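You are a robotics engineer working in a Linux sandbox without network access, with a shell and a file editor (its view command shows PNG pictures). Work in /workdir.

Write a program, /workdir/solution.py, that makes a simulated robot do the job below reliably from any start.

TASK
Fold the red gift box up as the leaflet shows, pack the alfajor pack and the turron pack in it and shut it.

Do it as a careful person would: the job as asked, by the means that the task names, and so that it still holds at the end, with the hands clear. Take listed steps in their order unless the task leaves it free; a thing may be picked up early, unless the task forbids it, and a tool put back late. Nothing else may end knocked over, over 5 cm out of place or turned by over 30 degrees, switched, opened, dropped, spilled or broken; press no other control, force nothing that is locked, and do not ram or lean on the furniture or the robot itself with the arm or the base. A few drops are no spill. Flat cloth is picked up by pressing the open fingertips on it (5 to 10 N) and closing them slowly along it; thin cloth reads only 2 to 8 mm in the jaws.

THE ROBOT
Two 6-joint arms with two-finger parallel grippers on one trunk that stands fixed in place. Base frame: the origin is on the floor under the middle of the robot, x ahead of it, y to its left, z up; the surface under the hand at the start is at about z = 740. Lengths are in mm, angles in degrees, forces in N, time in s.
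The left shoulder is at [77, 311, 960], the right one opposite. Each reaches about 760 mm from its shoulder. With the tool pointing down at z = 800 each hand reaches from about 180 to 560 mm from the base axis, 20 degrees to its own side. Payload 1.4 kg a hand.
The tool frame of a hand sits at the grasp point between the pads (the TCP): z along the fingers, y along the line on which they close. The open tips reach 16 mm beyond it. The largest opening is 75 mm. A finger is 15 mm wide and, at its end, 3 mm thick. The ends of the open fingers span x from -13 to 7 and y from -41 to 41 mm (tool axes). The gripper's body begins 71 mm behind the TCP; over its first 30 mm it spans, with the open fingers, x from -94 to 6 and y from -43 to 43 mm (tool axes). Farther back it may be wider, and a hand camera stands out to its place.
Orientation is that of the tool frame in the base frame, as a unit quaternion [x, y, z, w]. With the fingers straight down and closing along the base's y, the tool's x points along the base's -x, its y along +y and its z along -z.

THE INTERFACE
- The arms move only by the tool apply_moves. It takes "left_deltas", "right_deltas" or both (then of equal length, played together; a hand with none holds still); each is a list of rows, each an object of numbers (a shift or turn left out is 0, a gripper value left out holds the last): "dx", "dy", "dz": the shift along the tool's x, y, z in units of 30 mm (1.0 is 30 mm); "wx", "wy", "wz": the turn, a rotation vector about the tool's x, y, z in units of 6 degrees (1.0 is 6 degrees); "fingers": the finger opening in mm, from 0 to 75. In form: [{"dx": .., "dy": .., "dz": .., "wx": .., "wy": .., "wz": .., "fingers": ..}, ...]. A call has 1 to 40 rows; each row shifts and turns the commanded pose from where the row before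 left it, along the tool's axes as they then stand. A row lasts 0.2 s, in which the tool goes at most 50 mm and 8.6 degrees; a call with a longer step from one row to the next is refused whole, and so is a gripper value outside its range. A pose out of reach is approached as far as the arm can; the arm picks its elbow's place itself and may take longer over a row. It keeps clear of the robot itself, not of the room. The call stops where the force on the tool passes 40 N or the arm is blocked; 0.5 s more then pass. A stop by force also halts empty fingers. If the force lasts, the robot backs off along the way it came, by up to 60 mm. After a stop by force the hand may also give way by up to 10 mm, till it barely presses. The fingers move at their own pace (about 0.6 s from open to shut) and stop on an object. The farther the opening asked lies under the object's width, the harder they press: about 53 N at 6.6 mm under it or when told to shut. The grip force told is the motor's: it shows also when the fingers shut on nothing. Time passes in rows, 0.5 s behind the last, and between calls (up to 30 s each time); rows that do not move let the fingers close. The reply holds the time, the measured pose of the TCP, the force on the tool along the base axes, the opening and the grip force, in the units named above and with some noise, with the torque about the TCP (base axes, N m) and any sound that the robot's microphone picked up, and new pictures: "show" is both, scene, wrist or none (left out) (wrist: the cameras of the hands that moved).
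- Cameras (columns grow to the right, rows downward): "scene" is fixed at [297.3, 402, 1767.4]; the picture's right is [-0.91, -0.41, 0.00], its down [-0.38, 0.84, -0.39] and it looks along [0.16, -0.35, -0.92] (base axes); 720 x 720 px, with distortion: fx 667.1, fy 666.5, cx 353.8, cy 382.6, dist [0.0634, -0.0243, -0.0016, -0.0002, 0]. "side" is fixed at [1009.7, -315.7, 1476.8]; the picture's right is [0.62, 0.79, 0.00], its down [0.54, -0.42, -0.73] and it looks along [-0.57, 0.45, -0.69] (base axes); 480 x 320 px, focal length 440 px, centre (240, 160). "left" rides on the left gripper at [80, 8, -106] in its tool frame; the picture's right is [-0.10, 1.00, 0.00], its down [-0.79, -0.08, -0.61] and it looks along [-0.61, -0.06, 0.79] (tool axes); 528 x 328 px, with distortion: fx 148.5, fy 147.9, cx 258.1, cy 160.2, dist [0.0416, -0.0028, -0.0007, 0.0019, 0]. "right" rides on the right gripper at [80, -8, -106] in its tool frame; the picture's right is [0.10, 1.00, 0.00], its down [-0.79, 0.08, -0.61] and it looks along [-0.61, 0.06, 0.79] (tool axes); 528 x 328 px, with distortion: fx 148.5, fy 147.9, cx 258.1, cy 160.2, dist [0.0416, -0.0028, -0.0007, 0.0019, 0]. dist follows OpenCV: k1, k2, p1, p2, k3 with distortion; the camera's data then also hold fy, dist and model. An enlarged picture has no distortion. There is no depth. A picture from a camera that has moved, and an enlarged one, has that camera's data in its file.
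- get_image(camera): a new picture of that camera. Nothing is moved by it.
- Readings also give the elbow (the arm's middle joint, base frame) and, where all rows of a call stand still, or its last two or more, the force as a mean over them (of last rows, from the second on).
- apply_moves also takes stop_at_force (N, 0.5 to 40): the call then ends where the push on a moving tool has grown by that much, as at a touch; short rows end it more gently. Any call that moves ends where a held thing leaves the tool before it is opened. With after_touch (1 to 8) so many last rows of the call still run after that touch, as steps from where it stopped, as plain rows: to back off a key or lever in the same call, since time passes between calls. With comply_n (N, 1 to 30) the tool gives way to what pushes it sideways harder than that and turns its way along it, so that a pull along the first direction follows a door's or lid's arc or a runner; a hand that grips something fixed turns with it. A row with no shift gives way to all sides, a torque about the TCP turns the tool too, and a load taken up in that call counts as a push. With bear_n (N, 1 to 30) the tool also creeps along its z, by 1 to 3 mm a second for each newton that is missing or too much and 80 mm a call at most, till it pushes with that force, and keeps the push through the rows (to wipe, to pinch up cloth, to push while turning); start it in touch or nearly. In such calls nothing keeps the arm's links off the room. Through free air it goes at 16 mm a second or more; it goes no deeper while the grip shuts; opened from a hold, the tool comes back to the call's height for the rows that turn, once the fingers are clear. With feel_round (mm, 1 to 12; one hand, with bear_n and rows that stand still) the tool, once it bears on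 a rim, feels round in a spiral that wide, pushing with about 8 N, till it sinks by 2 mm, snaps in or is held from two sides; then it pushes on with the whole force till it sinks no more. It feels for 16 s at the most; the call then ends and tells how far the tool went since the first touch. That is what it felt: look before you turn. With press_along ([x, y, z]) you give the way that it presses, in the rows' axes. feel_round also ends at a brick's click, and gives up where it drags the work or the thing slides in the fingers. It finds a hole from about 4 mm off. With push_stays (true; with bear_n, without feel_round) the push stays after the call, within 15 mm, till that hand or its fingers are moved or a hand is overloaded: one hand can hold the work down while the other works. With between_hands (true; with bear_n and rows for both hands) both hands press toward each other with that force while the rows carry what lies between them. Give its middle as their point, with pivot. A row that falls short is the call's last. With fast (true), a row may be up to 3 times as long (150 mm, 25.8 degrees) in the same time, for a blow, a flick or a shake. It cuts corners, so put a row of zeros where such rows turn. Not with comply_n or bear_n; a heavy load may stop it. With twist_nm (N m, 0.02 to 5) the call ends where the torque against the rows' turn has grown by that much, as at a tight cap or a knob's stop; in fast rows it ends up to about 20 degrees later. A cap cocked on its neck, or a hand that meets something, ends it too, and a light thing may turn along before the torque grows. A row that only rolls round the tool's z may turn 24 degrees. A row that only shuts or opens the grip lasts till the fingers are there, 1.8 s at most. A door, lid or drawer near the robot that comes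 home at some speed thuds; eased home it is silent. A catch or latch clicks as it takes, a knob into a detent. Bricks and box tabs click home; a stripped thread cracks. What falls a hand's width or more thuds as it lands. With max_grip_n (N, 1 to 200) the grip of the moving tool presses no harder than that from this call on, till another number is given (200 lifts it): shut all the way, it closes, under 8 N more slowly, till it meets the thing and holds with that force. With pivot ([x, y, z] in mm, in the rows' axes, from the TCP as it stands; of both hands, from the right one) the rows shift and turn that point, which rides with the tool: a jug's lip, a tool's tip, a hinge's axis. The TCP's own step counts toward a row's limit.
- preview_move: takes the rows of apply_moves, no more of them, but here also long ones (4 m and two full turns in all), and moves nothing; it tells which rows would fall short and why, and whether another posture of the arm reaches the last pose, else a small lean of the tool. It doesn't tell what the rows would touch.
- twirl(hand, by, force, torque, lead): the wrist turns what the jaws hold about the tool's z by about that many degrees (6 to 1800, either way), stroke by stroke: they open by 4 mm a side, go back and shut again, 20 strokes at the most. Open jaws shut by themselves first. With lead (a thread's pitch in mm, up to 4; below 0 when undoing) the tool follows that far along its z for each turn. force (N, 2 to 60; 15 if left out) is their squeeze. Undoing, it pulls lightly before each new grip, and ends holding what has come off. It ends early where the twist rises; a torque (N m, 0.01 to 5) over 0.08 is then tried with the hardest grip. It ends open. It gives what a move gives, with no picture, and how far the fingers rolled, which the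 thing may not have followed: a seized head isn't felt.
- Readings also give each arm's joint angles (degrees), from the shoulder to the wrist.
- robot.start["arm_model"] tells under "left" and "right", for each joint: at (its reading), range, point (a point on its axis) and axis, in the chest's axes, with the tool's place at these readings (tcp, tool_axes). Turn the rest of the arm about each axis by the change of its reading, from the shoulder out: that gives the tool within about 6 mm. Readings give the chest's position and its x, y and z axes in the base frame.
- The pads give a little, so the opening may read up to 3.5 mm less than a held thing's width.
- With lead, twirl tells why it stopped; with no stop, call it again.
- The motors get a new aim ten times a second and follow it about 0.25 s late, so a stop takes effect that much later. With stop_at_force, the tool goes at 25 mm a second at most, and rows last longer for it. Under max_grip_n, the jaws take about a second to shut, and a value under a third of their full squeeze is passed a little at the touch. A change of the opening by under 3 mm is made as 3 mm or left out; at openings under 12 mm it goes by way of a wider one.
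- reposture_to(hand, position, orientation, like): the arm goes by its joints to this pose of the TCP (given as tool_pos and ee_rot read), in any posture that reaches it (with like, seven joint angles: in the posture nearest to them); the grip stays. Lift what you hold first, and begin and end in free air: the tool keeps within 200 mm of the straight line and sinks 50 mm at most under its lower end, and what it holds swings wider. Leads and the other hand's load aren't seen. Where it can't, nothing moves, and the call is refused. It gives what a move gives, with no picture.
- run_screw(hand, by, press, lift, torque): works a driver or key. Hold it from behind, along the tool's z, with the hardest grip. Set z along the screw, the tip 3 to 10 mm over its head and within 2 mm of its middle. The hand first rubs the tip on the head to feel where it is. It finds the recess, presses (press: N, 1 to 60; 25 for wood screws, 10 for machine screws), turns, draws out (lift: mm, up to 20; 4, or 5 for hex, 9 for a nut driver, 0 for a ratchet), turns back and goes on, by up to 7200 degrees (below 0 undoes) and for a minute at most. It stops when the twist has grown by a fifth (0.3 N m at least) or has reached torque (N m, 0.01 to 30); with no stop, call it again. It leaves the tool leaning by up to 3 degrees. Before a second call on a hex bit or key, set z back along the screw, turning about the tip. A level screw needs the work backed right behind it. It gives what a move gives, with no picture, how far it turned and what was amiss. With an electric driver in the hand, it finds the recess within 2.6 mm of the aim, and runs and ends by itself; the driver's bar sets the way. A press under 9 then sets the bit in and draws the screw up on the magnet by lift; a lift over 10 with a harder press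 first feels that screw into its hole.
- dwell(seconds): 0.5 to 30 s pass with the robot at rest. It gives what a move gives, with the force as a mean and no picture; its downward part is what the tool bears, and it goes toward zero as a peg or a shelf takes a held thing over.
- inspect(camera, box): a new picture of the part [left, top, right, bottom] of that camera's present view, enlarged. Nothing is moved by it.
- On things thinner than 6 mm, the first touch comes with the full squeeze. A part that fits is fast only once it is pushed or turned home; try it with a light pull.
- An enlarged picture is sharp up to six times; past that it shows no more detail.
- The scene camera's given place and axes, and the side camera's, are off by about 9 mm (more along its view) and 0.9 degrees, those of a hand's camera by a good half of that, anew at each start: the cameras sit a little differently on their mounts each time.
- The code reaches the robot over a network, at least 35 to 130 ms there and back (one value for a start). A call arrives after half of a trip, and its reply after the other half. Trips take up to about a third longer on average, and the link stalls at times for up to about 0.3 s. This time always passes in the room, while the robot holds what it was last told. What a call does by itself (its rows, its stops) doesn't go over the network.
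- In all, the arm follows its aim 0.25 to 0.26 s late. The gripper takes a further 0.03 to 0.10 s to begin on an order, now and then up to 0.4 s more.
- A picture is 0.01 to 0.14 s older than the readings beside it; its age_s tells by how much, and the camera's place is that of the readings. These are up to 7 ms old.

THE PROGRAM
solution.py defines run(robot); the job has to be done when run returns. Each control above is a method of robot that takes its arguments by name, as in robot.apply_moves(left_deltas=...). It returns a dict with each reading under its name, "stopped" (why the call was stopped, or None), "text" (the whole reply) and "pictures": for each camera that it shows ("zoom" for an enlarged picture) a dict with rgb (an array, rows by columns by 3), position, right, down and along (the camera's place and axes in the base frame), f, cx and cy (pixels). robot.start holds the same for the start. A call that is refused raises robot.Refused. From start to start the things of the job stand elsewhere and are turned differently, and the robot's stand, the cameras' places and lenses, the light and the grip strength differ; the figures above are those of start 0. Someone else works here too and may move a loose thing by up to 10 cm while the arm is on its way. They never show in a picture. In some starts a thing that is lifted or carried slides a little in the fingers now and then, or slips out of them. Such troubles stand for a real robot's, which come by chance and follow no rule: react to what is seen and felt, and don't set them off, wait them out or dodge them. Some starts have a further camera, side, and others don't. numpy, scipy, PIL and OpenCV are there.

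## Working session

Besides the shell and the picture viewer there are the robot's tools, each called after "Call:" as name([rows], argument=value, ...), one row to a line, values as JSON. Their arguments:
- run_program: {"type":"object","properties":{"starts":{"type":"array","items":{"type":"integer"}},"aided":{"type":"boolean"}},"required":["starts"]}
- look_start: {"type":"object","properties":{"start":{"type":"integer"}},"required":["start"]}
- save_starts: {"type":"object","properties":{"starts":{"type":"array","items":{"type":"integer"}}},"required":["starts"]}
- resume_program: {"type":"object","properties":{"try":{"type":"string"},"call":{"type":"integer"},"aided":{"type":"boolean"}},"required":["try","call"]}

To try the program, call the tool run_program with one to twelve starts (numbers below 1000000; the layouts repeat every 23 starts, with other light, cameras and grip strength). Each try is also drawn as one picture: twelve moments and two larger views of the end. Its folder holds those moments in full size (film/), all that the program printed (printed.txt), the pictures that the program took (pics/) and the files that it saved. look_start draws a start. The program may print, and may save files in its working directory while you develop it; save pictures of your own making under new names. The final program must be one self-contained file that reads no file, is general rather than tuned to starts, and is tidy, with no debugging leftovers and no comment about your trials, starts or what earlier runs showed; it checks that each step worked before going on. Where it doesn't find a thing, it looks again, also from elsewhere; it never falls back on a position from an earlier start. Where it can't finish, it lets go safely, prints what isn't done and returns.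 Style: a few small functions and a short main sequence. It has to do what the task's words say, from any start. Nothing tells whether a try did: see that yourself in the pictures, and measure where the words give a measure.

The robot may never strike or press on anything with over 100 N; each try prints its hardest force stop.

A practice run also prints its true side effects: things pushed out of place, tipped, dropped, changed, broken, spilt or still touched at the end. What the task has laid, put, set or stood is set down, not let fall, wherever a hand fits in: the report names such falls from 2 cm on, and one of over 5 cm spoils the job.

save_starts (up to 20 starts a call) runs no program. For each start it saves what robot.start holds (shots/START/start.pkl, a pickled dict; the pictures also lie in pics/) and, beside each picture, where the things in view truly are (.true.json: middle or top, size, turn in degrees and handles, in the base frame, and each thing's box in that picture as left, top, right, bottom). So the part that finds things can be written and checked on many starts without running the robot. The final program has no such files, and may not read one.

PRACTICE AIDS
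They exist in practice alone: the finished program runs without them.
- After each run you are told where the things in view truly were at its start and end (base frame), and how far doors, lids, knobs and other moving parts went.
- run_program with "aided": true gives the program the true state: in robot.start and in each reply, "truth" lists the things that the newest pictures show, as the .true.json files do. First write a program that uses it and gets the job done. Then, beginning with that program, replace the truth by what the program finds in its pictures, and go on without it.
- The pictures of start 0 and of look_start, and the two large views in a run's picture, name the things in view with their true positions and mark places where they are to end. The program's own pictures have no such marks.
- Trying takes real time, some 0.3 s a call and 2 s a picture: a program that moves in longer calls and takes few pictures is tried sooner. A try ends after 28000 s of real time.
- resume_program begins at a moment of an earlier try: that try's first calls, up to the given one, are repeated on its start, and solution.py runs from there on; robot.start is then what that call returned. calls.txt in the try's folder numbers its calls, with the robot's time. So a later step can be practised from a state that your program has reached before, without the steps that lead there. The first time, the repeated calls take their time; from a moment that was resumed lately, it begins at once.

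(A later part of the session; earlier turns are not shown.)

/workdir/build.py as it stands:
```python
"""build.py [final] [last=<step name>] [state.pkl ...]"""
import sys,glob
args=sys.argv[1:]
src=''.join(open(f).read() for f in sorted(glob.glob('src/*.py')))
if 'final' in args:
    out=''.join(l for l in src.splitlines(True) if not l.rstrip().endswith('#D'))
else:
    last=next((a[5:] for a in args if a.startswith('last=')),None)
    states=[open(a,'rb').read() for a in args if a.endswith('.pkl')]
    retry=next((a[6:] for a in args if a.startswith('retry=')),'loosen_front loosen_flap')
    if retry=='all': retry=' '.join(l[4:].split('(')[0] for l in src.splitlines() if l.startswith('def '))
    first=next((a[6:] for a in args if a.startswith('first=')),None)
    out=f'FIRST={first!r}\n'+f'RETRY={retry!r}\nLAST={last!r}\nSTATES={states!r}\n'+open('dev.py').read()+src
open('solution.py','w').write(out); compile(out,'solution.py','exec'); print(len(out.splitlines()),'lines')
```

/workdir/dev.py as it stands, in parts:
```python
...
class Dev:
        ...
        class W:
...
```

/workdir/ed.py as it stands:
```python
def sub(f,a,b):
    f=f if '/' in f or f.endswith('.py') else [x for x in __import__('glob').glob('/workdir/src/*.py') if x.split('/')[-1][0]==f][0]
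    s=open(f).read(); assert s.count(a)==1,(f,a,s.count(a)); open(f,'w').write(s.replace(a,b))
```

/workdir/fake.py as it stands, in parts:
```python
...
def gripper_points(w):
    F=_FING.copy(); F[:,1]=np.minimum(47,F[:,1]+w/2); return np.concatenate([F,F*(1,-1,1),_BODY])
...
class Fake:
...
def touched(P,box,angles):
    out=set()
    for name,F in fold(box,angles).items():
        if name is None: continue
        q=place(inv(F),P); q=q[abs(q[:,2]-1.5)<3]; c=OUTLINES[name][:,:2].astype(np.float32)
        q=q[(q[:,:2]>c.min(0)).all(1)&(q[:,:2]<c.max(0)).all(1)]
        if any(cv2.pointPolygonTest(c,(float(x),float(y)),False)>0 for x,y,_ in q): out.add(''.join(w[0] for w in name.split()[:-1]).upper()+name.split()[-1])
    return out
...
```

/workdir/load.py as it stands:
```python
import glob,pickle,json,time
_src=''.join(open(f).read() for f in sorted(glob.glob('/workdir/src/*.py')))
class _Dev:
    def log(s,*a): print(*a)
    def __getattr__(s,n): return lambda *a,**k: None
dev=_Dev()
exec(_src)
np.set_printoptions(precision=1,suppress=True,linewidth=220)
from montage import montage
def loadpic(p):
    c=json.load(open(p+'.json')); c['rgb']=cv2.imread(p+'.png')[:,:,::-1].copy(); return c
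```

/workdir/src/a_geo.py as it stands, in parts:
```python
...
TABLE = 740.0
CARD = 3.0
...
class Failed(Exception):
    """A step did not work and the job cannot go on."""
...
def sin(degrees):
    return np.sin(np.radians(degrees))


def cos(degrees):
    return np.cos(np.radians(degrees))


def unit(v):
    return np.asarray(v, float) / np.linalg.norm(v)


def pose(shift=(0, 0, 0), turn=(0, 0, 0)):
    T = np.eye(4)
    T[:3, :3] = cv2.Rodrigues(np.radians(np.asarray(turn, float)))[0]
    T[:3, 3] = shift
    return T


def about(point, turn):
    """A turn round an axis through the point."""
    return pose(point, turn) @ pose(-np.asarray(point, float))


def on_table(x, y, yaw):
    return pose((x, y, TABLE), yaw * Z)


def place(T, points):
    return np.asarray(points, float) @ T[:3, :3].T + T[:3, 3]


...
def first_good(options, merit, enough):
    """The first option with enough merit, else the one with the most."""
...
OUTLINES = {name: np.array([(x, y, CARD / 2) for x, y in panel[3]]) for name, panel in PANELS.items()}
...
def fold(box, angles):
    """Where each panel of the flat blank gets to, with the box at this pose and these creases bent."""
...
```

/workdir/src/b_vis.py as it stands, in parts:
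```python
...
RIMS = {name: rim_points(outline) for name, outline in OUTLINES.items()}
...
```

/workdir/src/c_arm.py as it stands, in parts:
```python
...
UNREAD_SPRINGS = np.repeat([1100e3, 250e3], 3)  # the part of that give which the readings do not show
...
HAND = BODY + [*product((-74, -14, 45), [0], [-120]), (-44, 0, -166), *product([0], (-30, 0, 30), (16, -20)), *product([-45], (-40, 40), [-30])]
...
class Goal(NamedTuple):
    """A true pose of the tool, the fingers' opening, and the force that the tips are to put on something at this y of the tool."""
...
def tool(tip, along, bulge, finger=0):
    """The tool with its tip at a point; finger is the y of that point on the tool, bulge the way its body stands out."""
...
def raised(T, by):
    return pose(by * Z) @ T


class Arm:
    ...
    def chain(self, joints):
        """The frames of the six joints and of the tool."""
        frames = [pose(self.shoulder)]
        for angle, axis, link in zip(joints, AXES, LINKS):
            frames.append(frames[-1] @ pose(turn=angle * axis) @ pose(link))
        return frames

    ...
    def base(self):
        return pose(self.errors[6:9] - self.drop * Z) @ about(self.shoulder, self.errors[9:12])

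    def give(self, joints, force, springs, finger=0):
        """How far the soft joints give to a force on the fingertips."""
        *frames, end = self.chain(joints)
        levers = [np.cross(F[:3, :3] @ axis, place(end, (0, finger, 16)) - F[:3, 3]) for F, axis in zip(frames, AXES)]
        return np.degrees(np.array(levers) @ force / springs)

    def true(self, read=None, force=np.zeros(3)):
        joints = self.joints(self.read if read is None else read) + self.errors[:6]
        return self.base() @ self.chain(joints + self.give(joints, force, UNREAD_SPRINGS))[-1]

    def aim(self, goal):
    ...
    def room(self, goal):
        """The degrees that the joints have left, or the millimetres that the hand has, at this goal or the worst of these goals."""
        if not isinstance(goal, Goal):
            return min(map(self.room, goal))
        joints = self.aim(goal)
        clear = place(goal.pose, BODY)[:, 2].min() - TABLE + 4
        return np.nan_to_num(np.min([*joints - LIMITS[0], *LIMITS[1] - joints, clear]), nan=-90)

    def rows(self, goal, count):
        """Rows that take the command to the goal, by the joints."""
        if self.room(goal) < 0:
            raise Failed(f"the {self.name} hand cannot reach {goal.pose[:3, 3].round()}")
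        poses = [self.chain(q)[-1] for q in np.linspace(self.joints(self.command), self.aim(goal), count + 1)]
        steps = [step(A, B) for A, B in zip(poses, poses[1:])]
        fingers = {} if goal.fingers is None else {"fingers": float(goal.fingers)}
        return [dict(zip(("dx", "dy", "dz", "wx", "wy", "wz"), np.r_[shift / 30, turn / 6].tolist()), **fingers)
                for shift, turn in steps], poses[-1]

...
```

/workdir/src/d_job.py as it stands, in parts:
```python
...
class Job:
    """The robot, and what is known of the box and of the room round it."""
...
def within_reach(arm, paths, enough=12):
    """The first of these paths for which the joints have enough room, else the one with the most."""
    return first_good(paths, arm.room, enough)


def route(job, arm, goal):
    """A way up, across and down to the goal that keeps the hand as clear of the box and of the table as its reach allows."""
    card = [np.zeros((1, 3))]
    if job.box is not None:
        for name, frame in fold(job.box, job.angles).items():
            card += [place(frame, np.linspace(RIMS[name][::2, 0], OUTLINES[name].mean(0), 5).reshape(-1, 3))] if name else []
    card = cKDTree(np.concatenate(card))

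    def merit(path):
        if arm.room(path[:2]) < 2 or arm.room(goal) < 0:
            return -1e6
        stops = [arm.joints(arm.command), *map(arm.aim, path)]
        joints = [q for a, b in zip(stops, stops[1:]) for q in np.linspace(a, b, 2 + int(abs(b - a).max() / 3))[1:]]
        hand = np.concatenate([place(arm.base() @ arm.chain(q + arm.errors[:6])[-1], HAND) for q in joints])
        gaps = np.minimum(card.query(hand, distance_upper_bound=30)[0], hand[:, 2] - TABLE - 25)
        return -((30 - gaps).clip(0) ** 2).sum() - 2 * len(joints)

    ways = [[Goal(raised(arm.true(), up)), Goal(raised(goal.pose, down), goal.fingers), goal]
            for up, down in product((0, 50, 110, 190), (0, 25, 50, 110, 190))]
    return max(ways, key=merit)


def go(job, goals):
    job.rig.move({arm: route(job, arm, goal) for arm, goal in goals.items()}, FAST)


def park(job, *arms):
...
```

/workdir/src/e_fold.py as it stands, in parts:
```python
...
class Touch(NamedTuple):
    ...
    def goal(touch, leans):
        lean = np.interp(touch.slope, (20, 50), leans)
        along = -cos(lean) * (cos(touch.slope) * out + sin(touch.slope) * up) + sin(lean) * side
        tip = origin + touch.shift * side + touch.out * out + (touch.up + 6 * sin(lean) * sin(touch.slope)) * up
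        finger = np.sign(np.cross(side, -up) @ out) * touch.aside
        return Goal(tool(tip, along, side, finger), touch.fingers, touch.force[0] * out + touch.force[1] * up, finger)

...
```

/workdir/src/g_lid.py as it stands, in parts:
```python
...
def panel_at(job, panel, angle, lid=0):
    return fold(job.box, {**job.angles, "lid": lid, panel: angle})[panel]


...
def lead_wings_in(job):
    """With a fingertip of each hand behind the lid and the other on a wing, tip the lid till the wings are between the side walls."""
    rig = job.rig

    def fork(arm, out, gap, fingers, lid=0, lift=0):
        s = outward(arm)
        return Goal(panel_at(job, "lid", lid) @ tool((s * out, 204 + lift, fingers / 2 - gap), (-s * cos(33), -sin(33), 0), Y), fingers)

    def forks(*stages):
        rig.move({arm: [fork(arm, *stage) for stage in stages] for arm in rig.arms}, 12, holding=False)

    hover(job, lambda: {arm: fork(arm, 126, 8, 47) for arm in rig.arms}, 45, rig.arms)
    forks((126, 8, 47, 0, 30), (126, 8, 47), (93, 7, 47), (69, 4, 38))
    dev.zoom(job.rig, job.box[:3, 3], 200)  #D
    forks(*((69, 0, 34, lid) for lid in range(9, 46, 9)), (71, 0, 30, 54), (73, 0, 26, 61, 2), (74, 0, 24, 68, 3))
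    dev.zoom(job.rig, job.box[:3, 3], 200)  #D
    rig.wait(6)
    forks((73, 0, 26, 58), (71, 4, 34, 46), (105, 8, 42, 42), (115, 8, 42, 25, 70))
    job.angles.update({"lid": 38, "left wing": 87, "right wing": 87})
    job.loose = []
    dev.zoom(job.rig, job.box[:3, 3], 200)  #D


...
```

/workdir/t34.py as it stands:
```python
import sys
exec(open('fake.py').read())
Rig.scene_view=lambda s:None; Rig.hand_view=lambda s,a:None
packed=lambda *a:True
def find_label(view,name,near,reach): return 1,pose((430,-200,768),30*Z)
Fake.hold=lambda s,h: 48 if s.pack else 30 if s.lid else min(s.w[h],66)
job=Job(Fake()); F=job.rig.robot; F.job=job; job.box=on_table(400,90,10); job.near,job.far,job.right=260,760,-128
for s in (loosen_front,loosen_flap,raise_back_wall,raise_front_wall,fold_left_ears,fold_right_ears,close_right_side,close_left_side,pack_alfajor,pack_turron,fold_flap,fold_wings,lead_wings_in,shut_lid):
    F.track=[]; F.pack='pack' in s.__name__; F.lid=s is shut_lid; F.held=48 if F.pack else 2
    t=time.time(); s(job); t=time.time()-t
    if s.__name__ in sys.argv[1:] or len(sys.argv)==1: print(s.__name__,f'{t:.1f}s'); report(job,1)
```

```bash
cd /workdir && cat > t.py <<'E'
from ed import sub
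s=open('src/d_job.py').read()
a=s.index('def route('); b=s.index('def go(')
s=s[:a]+'''def route(job, arm, goal):
    """A way up, across and down to the goal that keeps the hand as clear of the box and of the table as its reach allows."""
    frames = fold(on_table(0, 0, 0) if job.box is None else job.box, job.angles)
    card = cKDTree(np.concatenate([place(frames[name], np.linspace(rim[::2, 0], OUTLINES[name].mean(0), 5).reshape(-1, 3)) for name, rim in RIMS.items()]))
    start = arm.true()

    def way(up, over, down):
        ends = Goal(raised(start, up)), Goal(raised(goal.pose, down), goal.fingers)
        return [ends[0], Goal(raised(arm.placed(np.mean([*map(arm.aim, ends)], 0)), over)), ends[1], goal]

    def merit(path):
        if arm.room(path[:-1]) < 0.5:
            return -1e9
        stops = [arm.joints(arm.command), *map(arm.aim, path)]
        joints = [q for a, b in zip(stops, stops[1:]) for q in np.linspace(a, b, 2 + int(abs(b - a).max() / 3))[1:]]
        hand = np.concatenate([place(arm.placed(q), HAND) for q in joints])
        gaps = np.minimum(card.query(hand, distance_upper_bound=30)[0], hand[:, 2] - TABLE - 25)
        return -((30 - gaps).clip(0) ** 2).sum()

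    arm.check_reach(goal)
    heights = sorted(product((0, 50, 110, 190), (0, 70, 140), (0, 25, 60, 120, 190)), key=lambda by: sum(by) - 50 * (by[2] > 50))
    ways = (way(*by) for by in heights if arm.room([Goal(raised(start, by[0])), Goal(raised(goal.pose, by[2]))]) > -5)
    return first_good(ways, merit, -1)


'''+s[b:]
open('src/d_job.py','w').write(s)
sub('c','''    def true(self, read=None, force=np.zeros(3)):
        joints = self.joints(self.read if read is None else read) + self.errors[:6]
        return self.base() @ self.chain(joints + self.give(joints, force, UNREAD_SPRINGS))[-1]
''','''    def placed(self, joints):
        """The tool's true pose at these readings of the joints."""
        return self.base() @ self.chain(joints + self.errors[:6])[-1]

    def true(self, read=None, force=np.zeros(3)):
        joints = self.joints(self.read if read is None else read)
        return self.placed(joints + self.give(joints, force, UNREAD_SPRINGS))
''')
sub('c','''    def rows(self, goal, count):
        """Rows that take the command to the goal, by the joints."""
        if self.room(goal) < 0:
            raise Failed(f"the {self.name} hand cannot reach {goal.pose[:3, 3].round()}")
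''','''    def check_reach(self, goal):
        if self.room(goal) < 0:
            raise Failed(f"the {self.name} hand cannot reach {goal.pose[:3, 3].round()}")

    def rows(self, goal, count):
        """Rows that take the command to the goal, by the joints."""
        self.check_reach(goal)
''')
sub('g','''        return Goal(panel_at(job, "lid", lid) @ tool((s * out, 204 + lift, fingers / 2 - gap), (-s * cos(33), -sin(33), 0), Y), fingers)
''','''        lagging = panel_at(job, "lid", lid) @ about((0, 204, 0), min(0, 48 - lid) * X)
        return Goal(lagging @ tool((s * out, 204 + lift, fingers / 2 - gap), (-s * cos(33), -sin(33), 0), Y), fingers)
''')
sub('g','(71, 0, 30, 54), (73, 0, 26, 61, 2), (74, 0, 24, 68, 3))','(71, 0, 30, 54), (73, 0, 27, 61), (74, 0, 26, 68))')
sub('g','(73, 0, 26, 58)','(73, 0, 27, 58)')
E
python3 t.py; export OMP_NUM_THREADS=1; python3 t34.py | cut -c1-150 | grep -E "s$|/go|lid|lead"
```

```text
loosen_front 0.4s
loosen_flap 0.7s
    12 loosen_flap/pinch_up:l [ 13 261 255 770  99   4] l.Rwing l.lid
    13 loosen_flap/pinch_up:l [ 13 261 284 753  99   4] l.Rwing l.lid
raise_back_wall 0.8s
raise_front_wall 0.2s
fold_left_ears 1.2s
    32 bring_to/park/go:lr [  8 261 300 627  99 296]
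    33 by_front_wall/hover/go:l [  2 261 246 503  99 146] l.flap
    35 bring_to/by_front_wall/crease:l [ 13 261 223 532  99  93] l.Lwing l.back l.flap l.front l.lid
    36 bring_to/by_front_wall/crease:l [ 13 261 247 687  99  93] l.Lwing l.back l.flap l.lid
fold_right_ears 1.2s
    48 fold_ears/hover/go:lr [  6 307 265 441  99  76] l.Lwing
close_right_side 1.4s
close_left_side 1.8s
pack_alfajor 0.5s
pack_turron 0.1s
fold_flap 0.4s
fold_wings 0.5s
    119 fold_wings/hover/go:lr [  8 261 300 458  99 188]
lead_wings_in 0.8s
    127 lead_wings_in/forks:lr [ 11 463 300 395  99 129] l.Lwing r.Rwing
    128 lead_wings_in/forks:lr [ 17 296 268 394  99  63] l.Lwing l.flap l.lid r.Rwing r.flap r.lid
    129 lead_wings_in/forks:lr [ 17 297 269 399  99  64] l.Lwing r.Rwing
shut_lid 0.3s
    132 shut_lid:l [ 16 361 300 323  99  76] l.flap l.lid
    133 shut_lid:l [ 36 360 300 323  99  76] l.flap l.lid
    134 shut_lid:l [ 36 277 253 305  88  76] l.flap
    135 shut_lid:l [ 36 278 259 305  90  76] l.flap
    136 shut_lid:l [ 36 321 300 316  99  76] l.flap l.lid
    137 shut_lid/let_go:l [ 36 355 300 323  99  76] l.flap
```

```bash
cd /workdir && cat > t35.py <<'E'
exec(open('fake.py').read())
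for bx in ((400,90,10),(370,170,6),(470,90,12)):
  job=Job(Fake()); job.box=on_table(*bx); job.angles=dict(back=80,front=79); arm=job.rig.left
  for lean in (0,):
    grip = fold(np.eye(4), job.angles)["front"] @ tool((-24, -90, CARD / 2), (sin(lean), cos(lean), 0), X)
    g=Goal(job.box@grip@pose(-55*Z),54)
    t=time.time(); P=route(job,arm,g); print(bx,f'{time.time()-t:.1f}s',[p.pose[:3,3].round() for p in P])
    stops=[arm.joints(arm.command),*map(arm.aim,P)]
    for i,(a,b) in enumerate(zip(stops,stops[1:])):
        for q in np.linspace(a,b,12):
            fr=arm.chain(q); W=np.linspace(fr[3][:3,3],fr[4][:3,3],5)
            A=(np.concatenate([W[::2],np.linspace(fr[2][:3,3],fr[3][:3,3],6)])[:,None]+42*_SPH).reshape(-1,3)
            h=touched(place(fr[-1],gripper_points(54)),job.box,job.angles),touched(A,job.box,job.angles)
            if h[0] or h[1]: print(i,fr[-1][:3,3].round(),h)
E
python3 t35.py
```

```text
(400, 90, 10) 0.1s [array([ 231.,  484., 1026.]), array([420., 315., 960.]), array([391.,   9., 842.]), array([391.,   9., 842.])]
2 [441. 235. 932.] ({'flap'}, set())
2 [443. 178. 912.] ({'flap'}, set())
2 [441. 149. 901.] ({'lid', 'flap'}, set())
(370, 170, 6) 0.1s [array([231., 484., 976.]), array([370., 330., 990.]), array([355.,  90., 842.]), array([355.,  90., 842.])]
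2 [385. 289. 964.] ({'flap'}, set())
2 [392. 245. 938.] ({'flap'}, set())
2 [393. 222. 925.] ({'flap'}, set())Traceback (most recent call last):
  File "/workdir/t35.py", line 7, in <module>
    t=time.time(); P=route(job,arm,g); print(bx,f'{time.time()-t:.1f}s',[p.pose[:3,3].round() for p in P])
                     ~~~~~^^^^^^^^^^^
  File "<string>", line 635, in route
  File "<string>", line 475, in check_reach
Failed: the left hand cannot reach [464.   8. 842.]
```

```bash
cd /workdir && cat > t.py <<'E'
s=open('src/d_job.py').read()
a=s.index('def route('); b=s.index('def go(')
s=s[:a]+'''def lifted(arm, goal, by):
    """The goal raised, with the hand leaning out from the shoulder where it would not reach otherwise."""
    T = raised(goal.pose, by)
    axis = unit(np.cross(T[:3, 3] - arm.shoulder, Z))
    return within_reach(arm, (Goal(about(T[:3, 3], lean * axis) @ T, goal.fingers) for lean in (0, by / 8, by / 4)), 4)


def route(job, arm, goal):
    """A way up, across and down to the goal that keeps the hand as clear of the box and of the table as its reach allows."""
    frames = fold(on_table(0, 0, 0) if job.box is None else job.box, job.angles)
    card = cKDTree(np.concatenate([place(frames[name], np.linspace(rim[::2, 0], OUTLINES[name].mean(0), 5).reshape(-1, 3)) for name, rim in RIMS.items()]))

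    def merit(way):
        if arm.room(way) < 0:
            return -1e9
        stops = [arm.joints(arm.command), *map(arm.aim, way)]
        joints = [q for a, b in zip(stops, stops[1:]) for q in np.linspace(a, b, 2 + int(abs(b - a).max() / 3))[1:]]
        hand = np.concatenate([place(arm.placed(q), HAND) for q in joints])
        gaps = np.minimum(card.query(hand, distance_upper_bound=30)[0], hand[:, 2] - TABLE - 25)
        return -((30 - gaps).clip(0) ** 2).sum()

    ups = [lifted(arm, Goal(arm.true()), by) for by in (0, 50, 110, 190)]
    downs = [lifted(arm, goal, by) for by in (60, 25, 0, 120, 200)]
    return first_good(([up, down, goal] for down in downs for up in ups), merit, -1)


'''+s[b:]
open('src/d_job.py','w').write(s)
from ed import sub
sub('c','''    def check_reach(self, goal):
        if self.room(goal) < 0:
            raise Failed(f"the {self.name} hand cannot reach {goal.pose[:3, 3].round()}")

''','')
sub('c','''        self.check_reach(goal)
''','''        if self.room(goal) < 0:
            raise Failed(f"the {self.name} hand cannot reach {goal.pose[:3, 3].round()}")
''')
sub('t35.py','''  for lean in (0,):''','''  for lean in (0 if bx[0]<450 else 30,):''')
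E
python3 t.py; export OMP_NUM_THREADS=1; python3 t35.py; python3 t34.py | cut -c1-150 | grep -E "/go"; python3 t28.py "range(23)" | sed -E 's/raise_front_wall \[ 13 261 [0-9]+ 17[34]  11  30\];?//'
```

```text
(400, 90, 10) 0.2s [array([ 231.,  484., 1166.]), array([391.,   9., 962.]), array([391.,   9., 842.])]
(370, 170, 6) 0.2s [array([ 231.,  484., 1166.]), array([355.,  90., 962.]), array([355.,  90., 842.])]
(470, 90, 12) 0.2s [array([ 231.,  484., 1026.]), array([ 429.,    3., 1033.]), array([429.,   3., 833.])]
    1 loosen_front/park/go:r [   6  246  300 1011   99  296]
    31 raise_front_wall/park/go:r [  6 246 300 276  99 112]
    32 bring_to/park/go:lr [  6 246 300 634  99 296]
    33 by_front_wall/hover/go:l [ 13 168 246 506  99 146]
    37 bring_to/park/go:l [  6 246 247 689  99 158]
    48 fold_ears/hover/go:lr [ 26 307 255 440  99  76] l.Lwing
    58 fold_right_ears/park/go:r [  6 246 300 459  99 116]
    80 close_right_side/park/go:r [  6 246 288 303  99 125]
    91 close_left_side/park/go:lr [  6 246 273 176  82 125]
    92 bring_to/park/go:lr [  6 246 300 985  99 296]
    97 bring_to/park/go:l [  6 246 284 607  99 176]
    105 put_pack/park/go:r [  6 246 226 597  99 145]
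    113 put_pack/park/go:r [  6 246 226 597  99 145]
    126 lead_wings_in/hover/go:lr [  7 331 300 330  99 174]
    138 shut_lid/park/go:l [  6 246 300 328  99  76]
    140 shut_lid/park/go:r [  6 246 300 757  99  76]
0 t=399 raise_front_wall [  6 246 228 174  11  30]; fold_left_ears [  6 168 221 340  99  27]; pack_alfajor [  6 205 226 408  99  42]
1 t=407 raise_front_wall [  6 246 229 174  11  30]; fold_left_ears [  6 168 223 340  99  27]; pack_alfajor [  6 205 226 408  99  42]
2 t=414 loosen_front [  6 205 216 275  99   4]; raise_front_wall [  6 246 250 173  11  30]; fold_left_ears [  6 168 206 348  99  27]; fold_right_ears [  4 246 245 353  99  27]; pack_alfajor [  6 205 226 408  99  42]
3 t=402 raise_front_wall [  6 246 229 174  11  30]; fold_left_ears [  6 168 176 357  99  27]; fold_right_ears [  4 246 206 356  99  27]; close_right_side [  6 205 226 251  40  20]
4 t=400 raise_front_wall [  6 246 238 174  11  30]; fold_left_ears [  5 168 164 365  99  27]; fold_right_ears [  6 202 280 358  99  27]
5 t=400 raise_front_wall [  6 246 229 174  11  30]; fold_left_ears [  6 168 223 340  99  27]; pack_alfajor [  6 205 226 408  99  42]
6 t=409 raise_front_wall [  6 246 229 174  11  30]; fold_left_ears [  6 168 223 340  99  27]; pack_alfajor [  6 205 226 408  99  42]
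7 t=400 raise_front_wall [  6 246 300 172  10  30]; pack_alfajor [  3 205 226 408  99  42]
8 t=399 raise_front_wall [  6 246 250 173  11  30]; fold_left_ears [  6 168 232 340  99  27]; pack_alfajor [  6 205 226 408  99  42]
9 t=398 raise_front_wall [  6 246 229 174  11  30]; fold_left_ears [  6 168 223 341  99  27]; pack_alfajor [  6 205 226 408  99  42]
10 t=398 raise_front_wall [  6 246 229 174  11  30]; fold_left_ears [  6 168 202 351  99  27]; fold_right_ears [  4 246 239 353  99  27]; close_right_side [  6 205 229 251  40  20]; pack_alfajor [  6 205 226 408  99  42]
11 t=404 loosen_front [  6 205 153 225  95   5]; raise_front_wall [  6 246 229 174  11  30]; fold_left_ears [  6 168 223 340  99  27]; pack_alfajor [  6 205 226 408  99  42]
12 t=403 raise_front_wall [  6 246 246 173  11  30]; fold_left_ears [  6 168 232 340  99  27]; pack_alfajor [  6 205 226 408  99  42]
13 t=399 raise_front_wall [  6 246 229 174  11  30]; fold_left_ears [  6 168 223 340  99  27]; pack_alfajor [  6 205 176 408  99  42]
14 t=400 raise_front_wall [  6 246 229 174  11  30]; fold_left_ears [  6 168 223 340  99  27]; pack_alfajor [  6 205 226 408  99  42]
15 t=401 raise_front_wall [  6 246 229 174  11  30]; fold_left_ears [  6 168 164 365  99  27]; pack_alfajor [  4 246 197 387  99  42]
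16 t=401 loosen_front [  6 205 243 272  99   2]; raise_front_wall [  6 246 258 173  11  30]; fold_left_ears [  6 168 232 340  99  27]; pack_alfajor [  6 205 226 408  99  42]
17 t=401 raise_front_wall [  6 246 229 174  11  30]; fold_left_ears [  6 168 223 340  99  27]; pack_alfajor [  6 205 226 408  99  42]
18 t=408 raise_front_wall [  6 246 234 174  11  30]; fold_left_ears [  6 168 226 340  99  27]; pack_alfajor [  6 205 226 408  99  42]
19 t=399 raise_front_wall [  6 246 229 174  11  30]; fold_left_ears [  6 168 223 340  99  27]; pack_alfajor [  6 205 226 408  99  42]
20 t=407 raise_front_wall [  6 246 229 174  11  30]; fold_left_ears [  6 168 223 340  99  27]; pack_alfajor [  6 205 226 408  99  42]
21 t=410 raise_front_wall [  6 246 290 173  10  30]; fold_left_ears [  6 168 206 349  99  27]; fold_right_ears [  4 246 244 353  99  27]; pack_alfajor [  6 205 226 408  99  42]
22 t=397 raise_front_wall [  6 246 200 174  11  30]; fold_left_ears [  6 168 193 334  99  27]; close_right_side [  8 205 200 251  39  20]; pack_alfajor [  6 168 166 404  99  42]
```

```bash
cd /workdir && python3 build.py retry=all
```

```text
1534 lines
```

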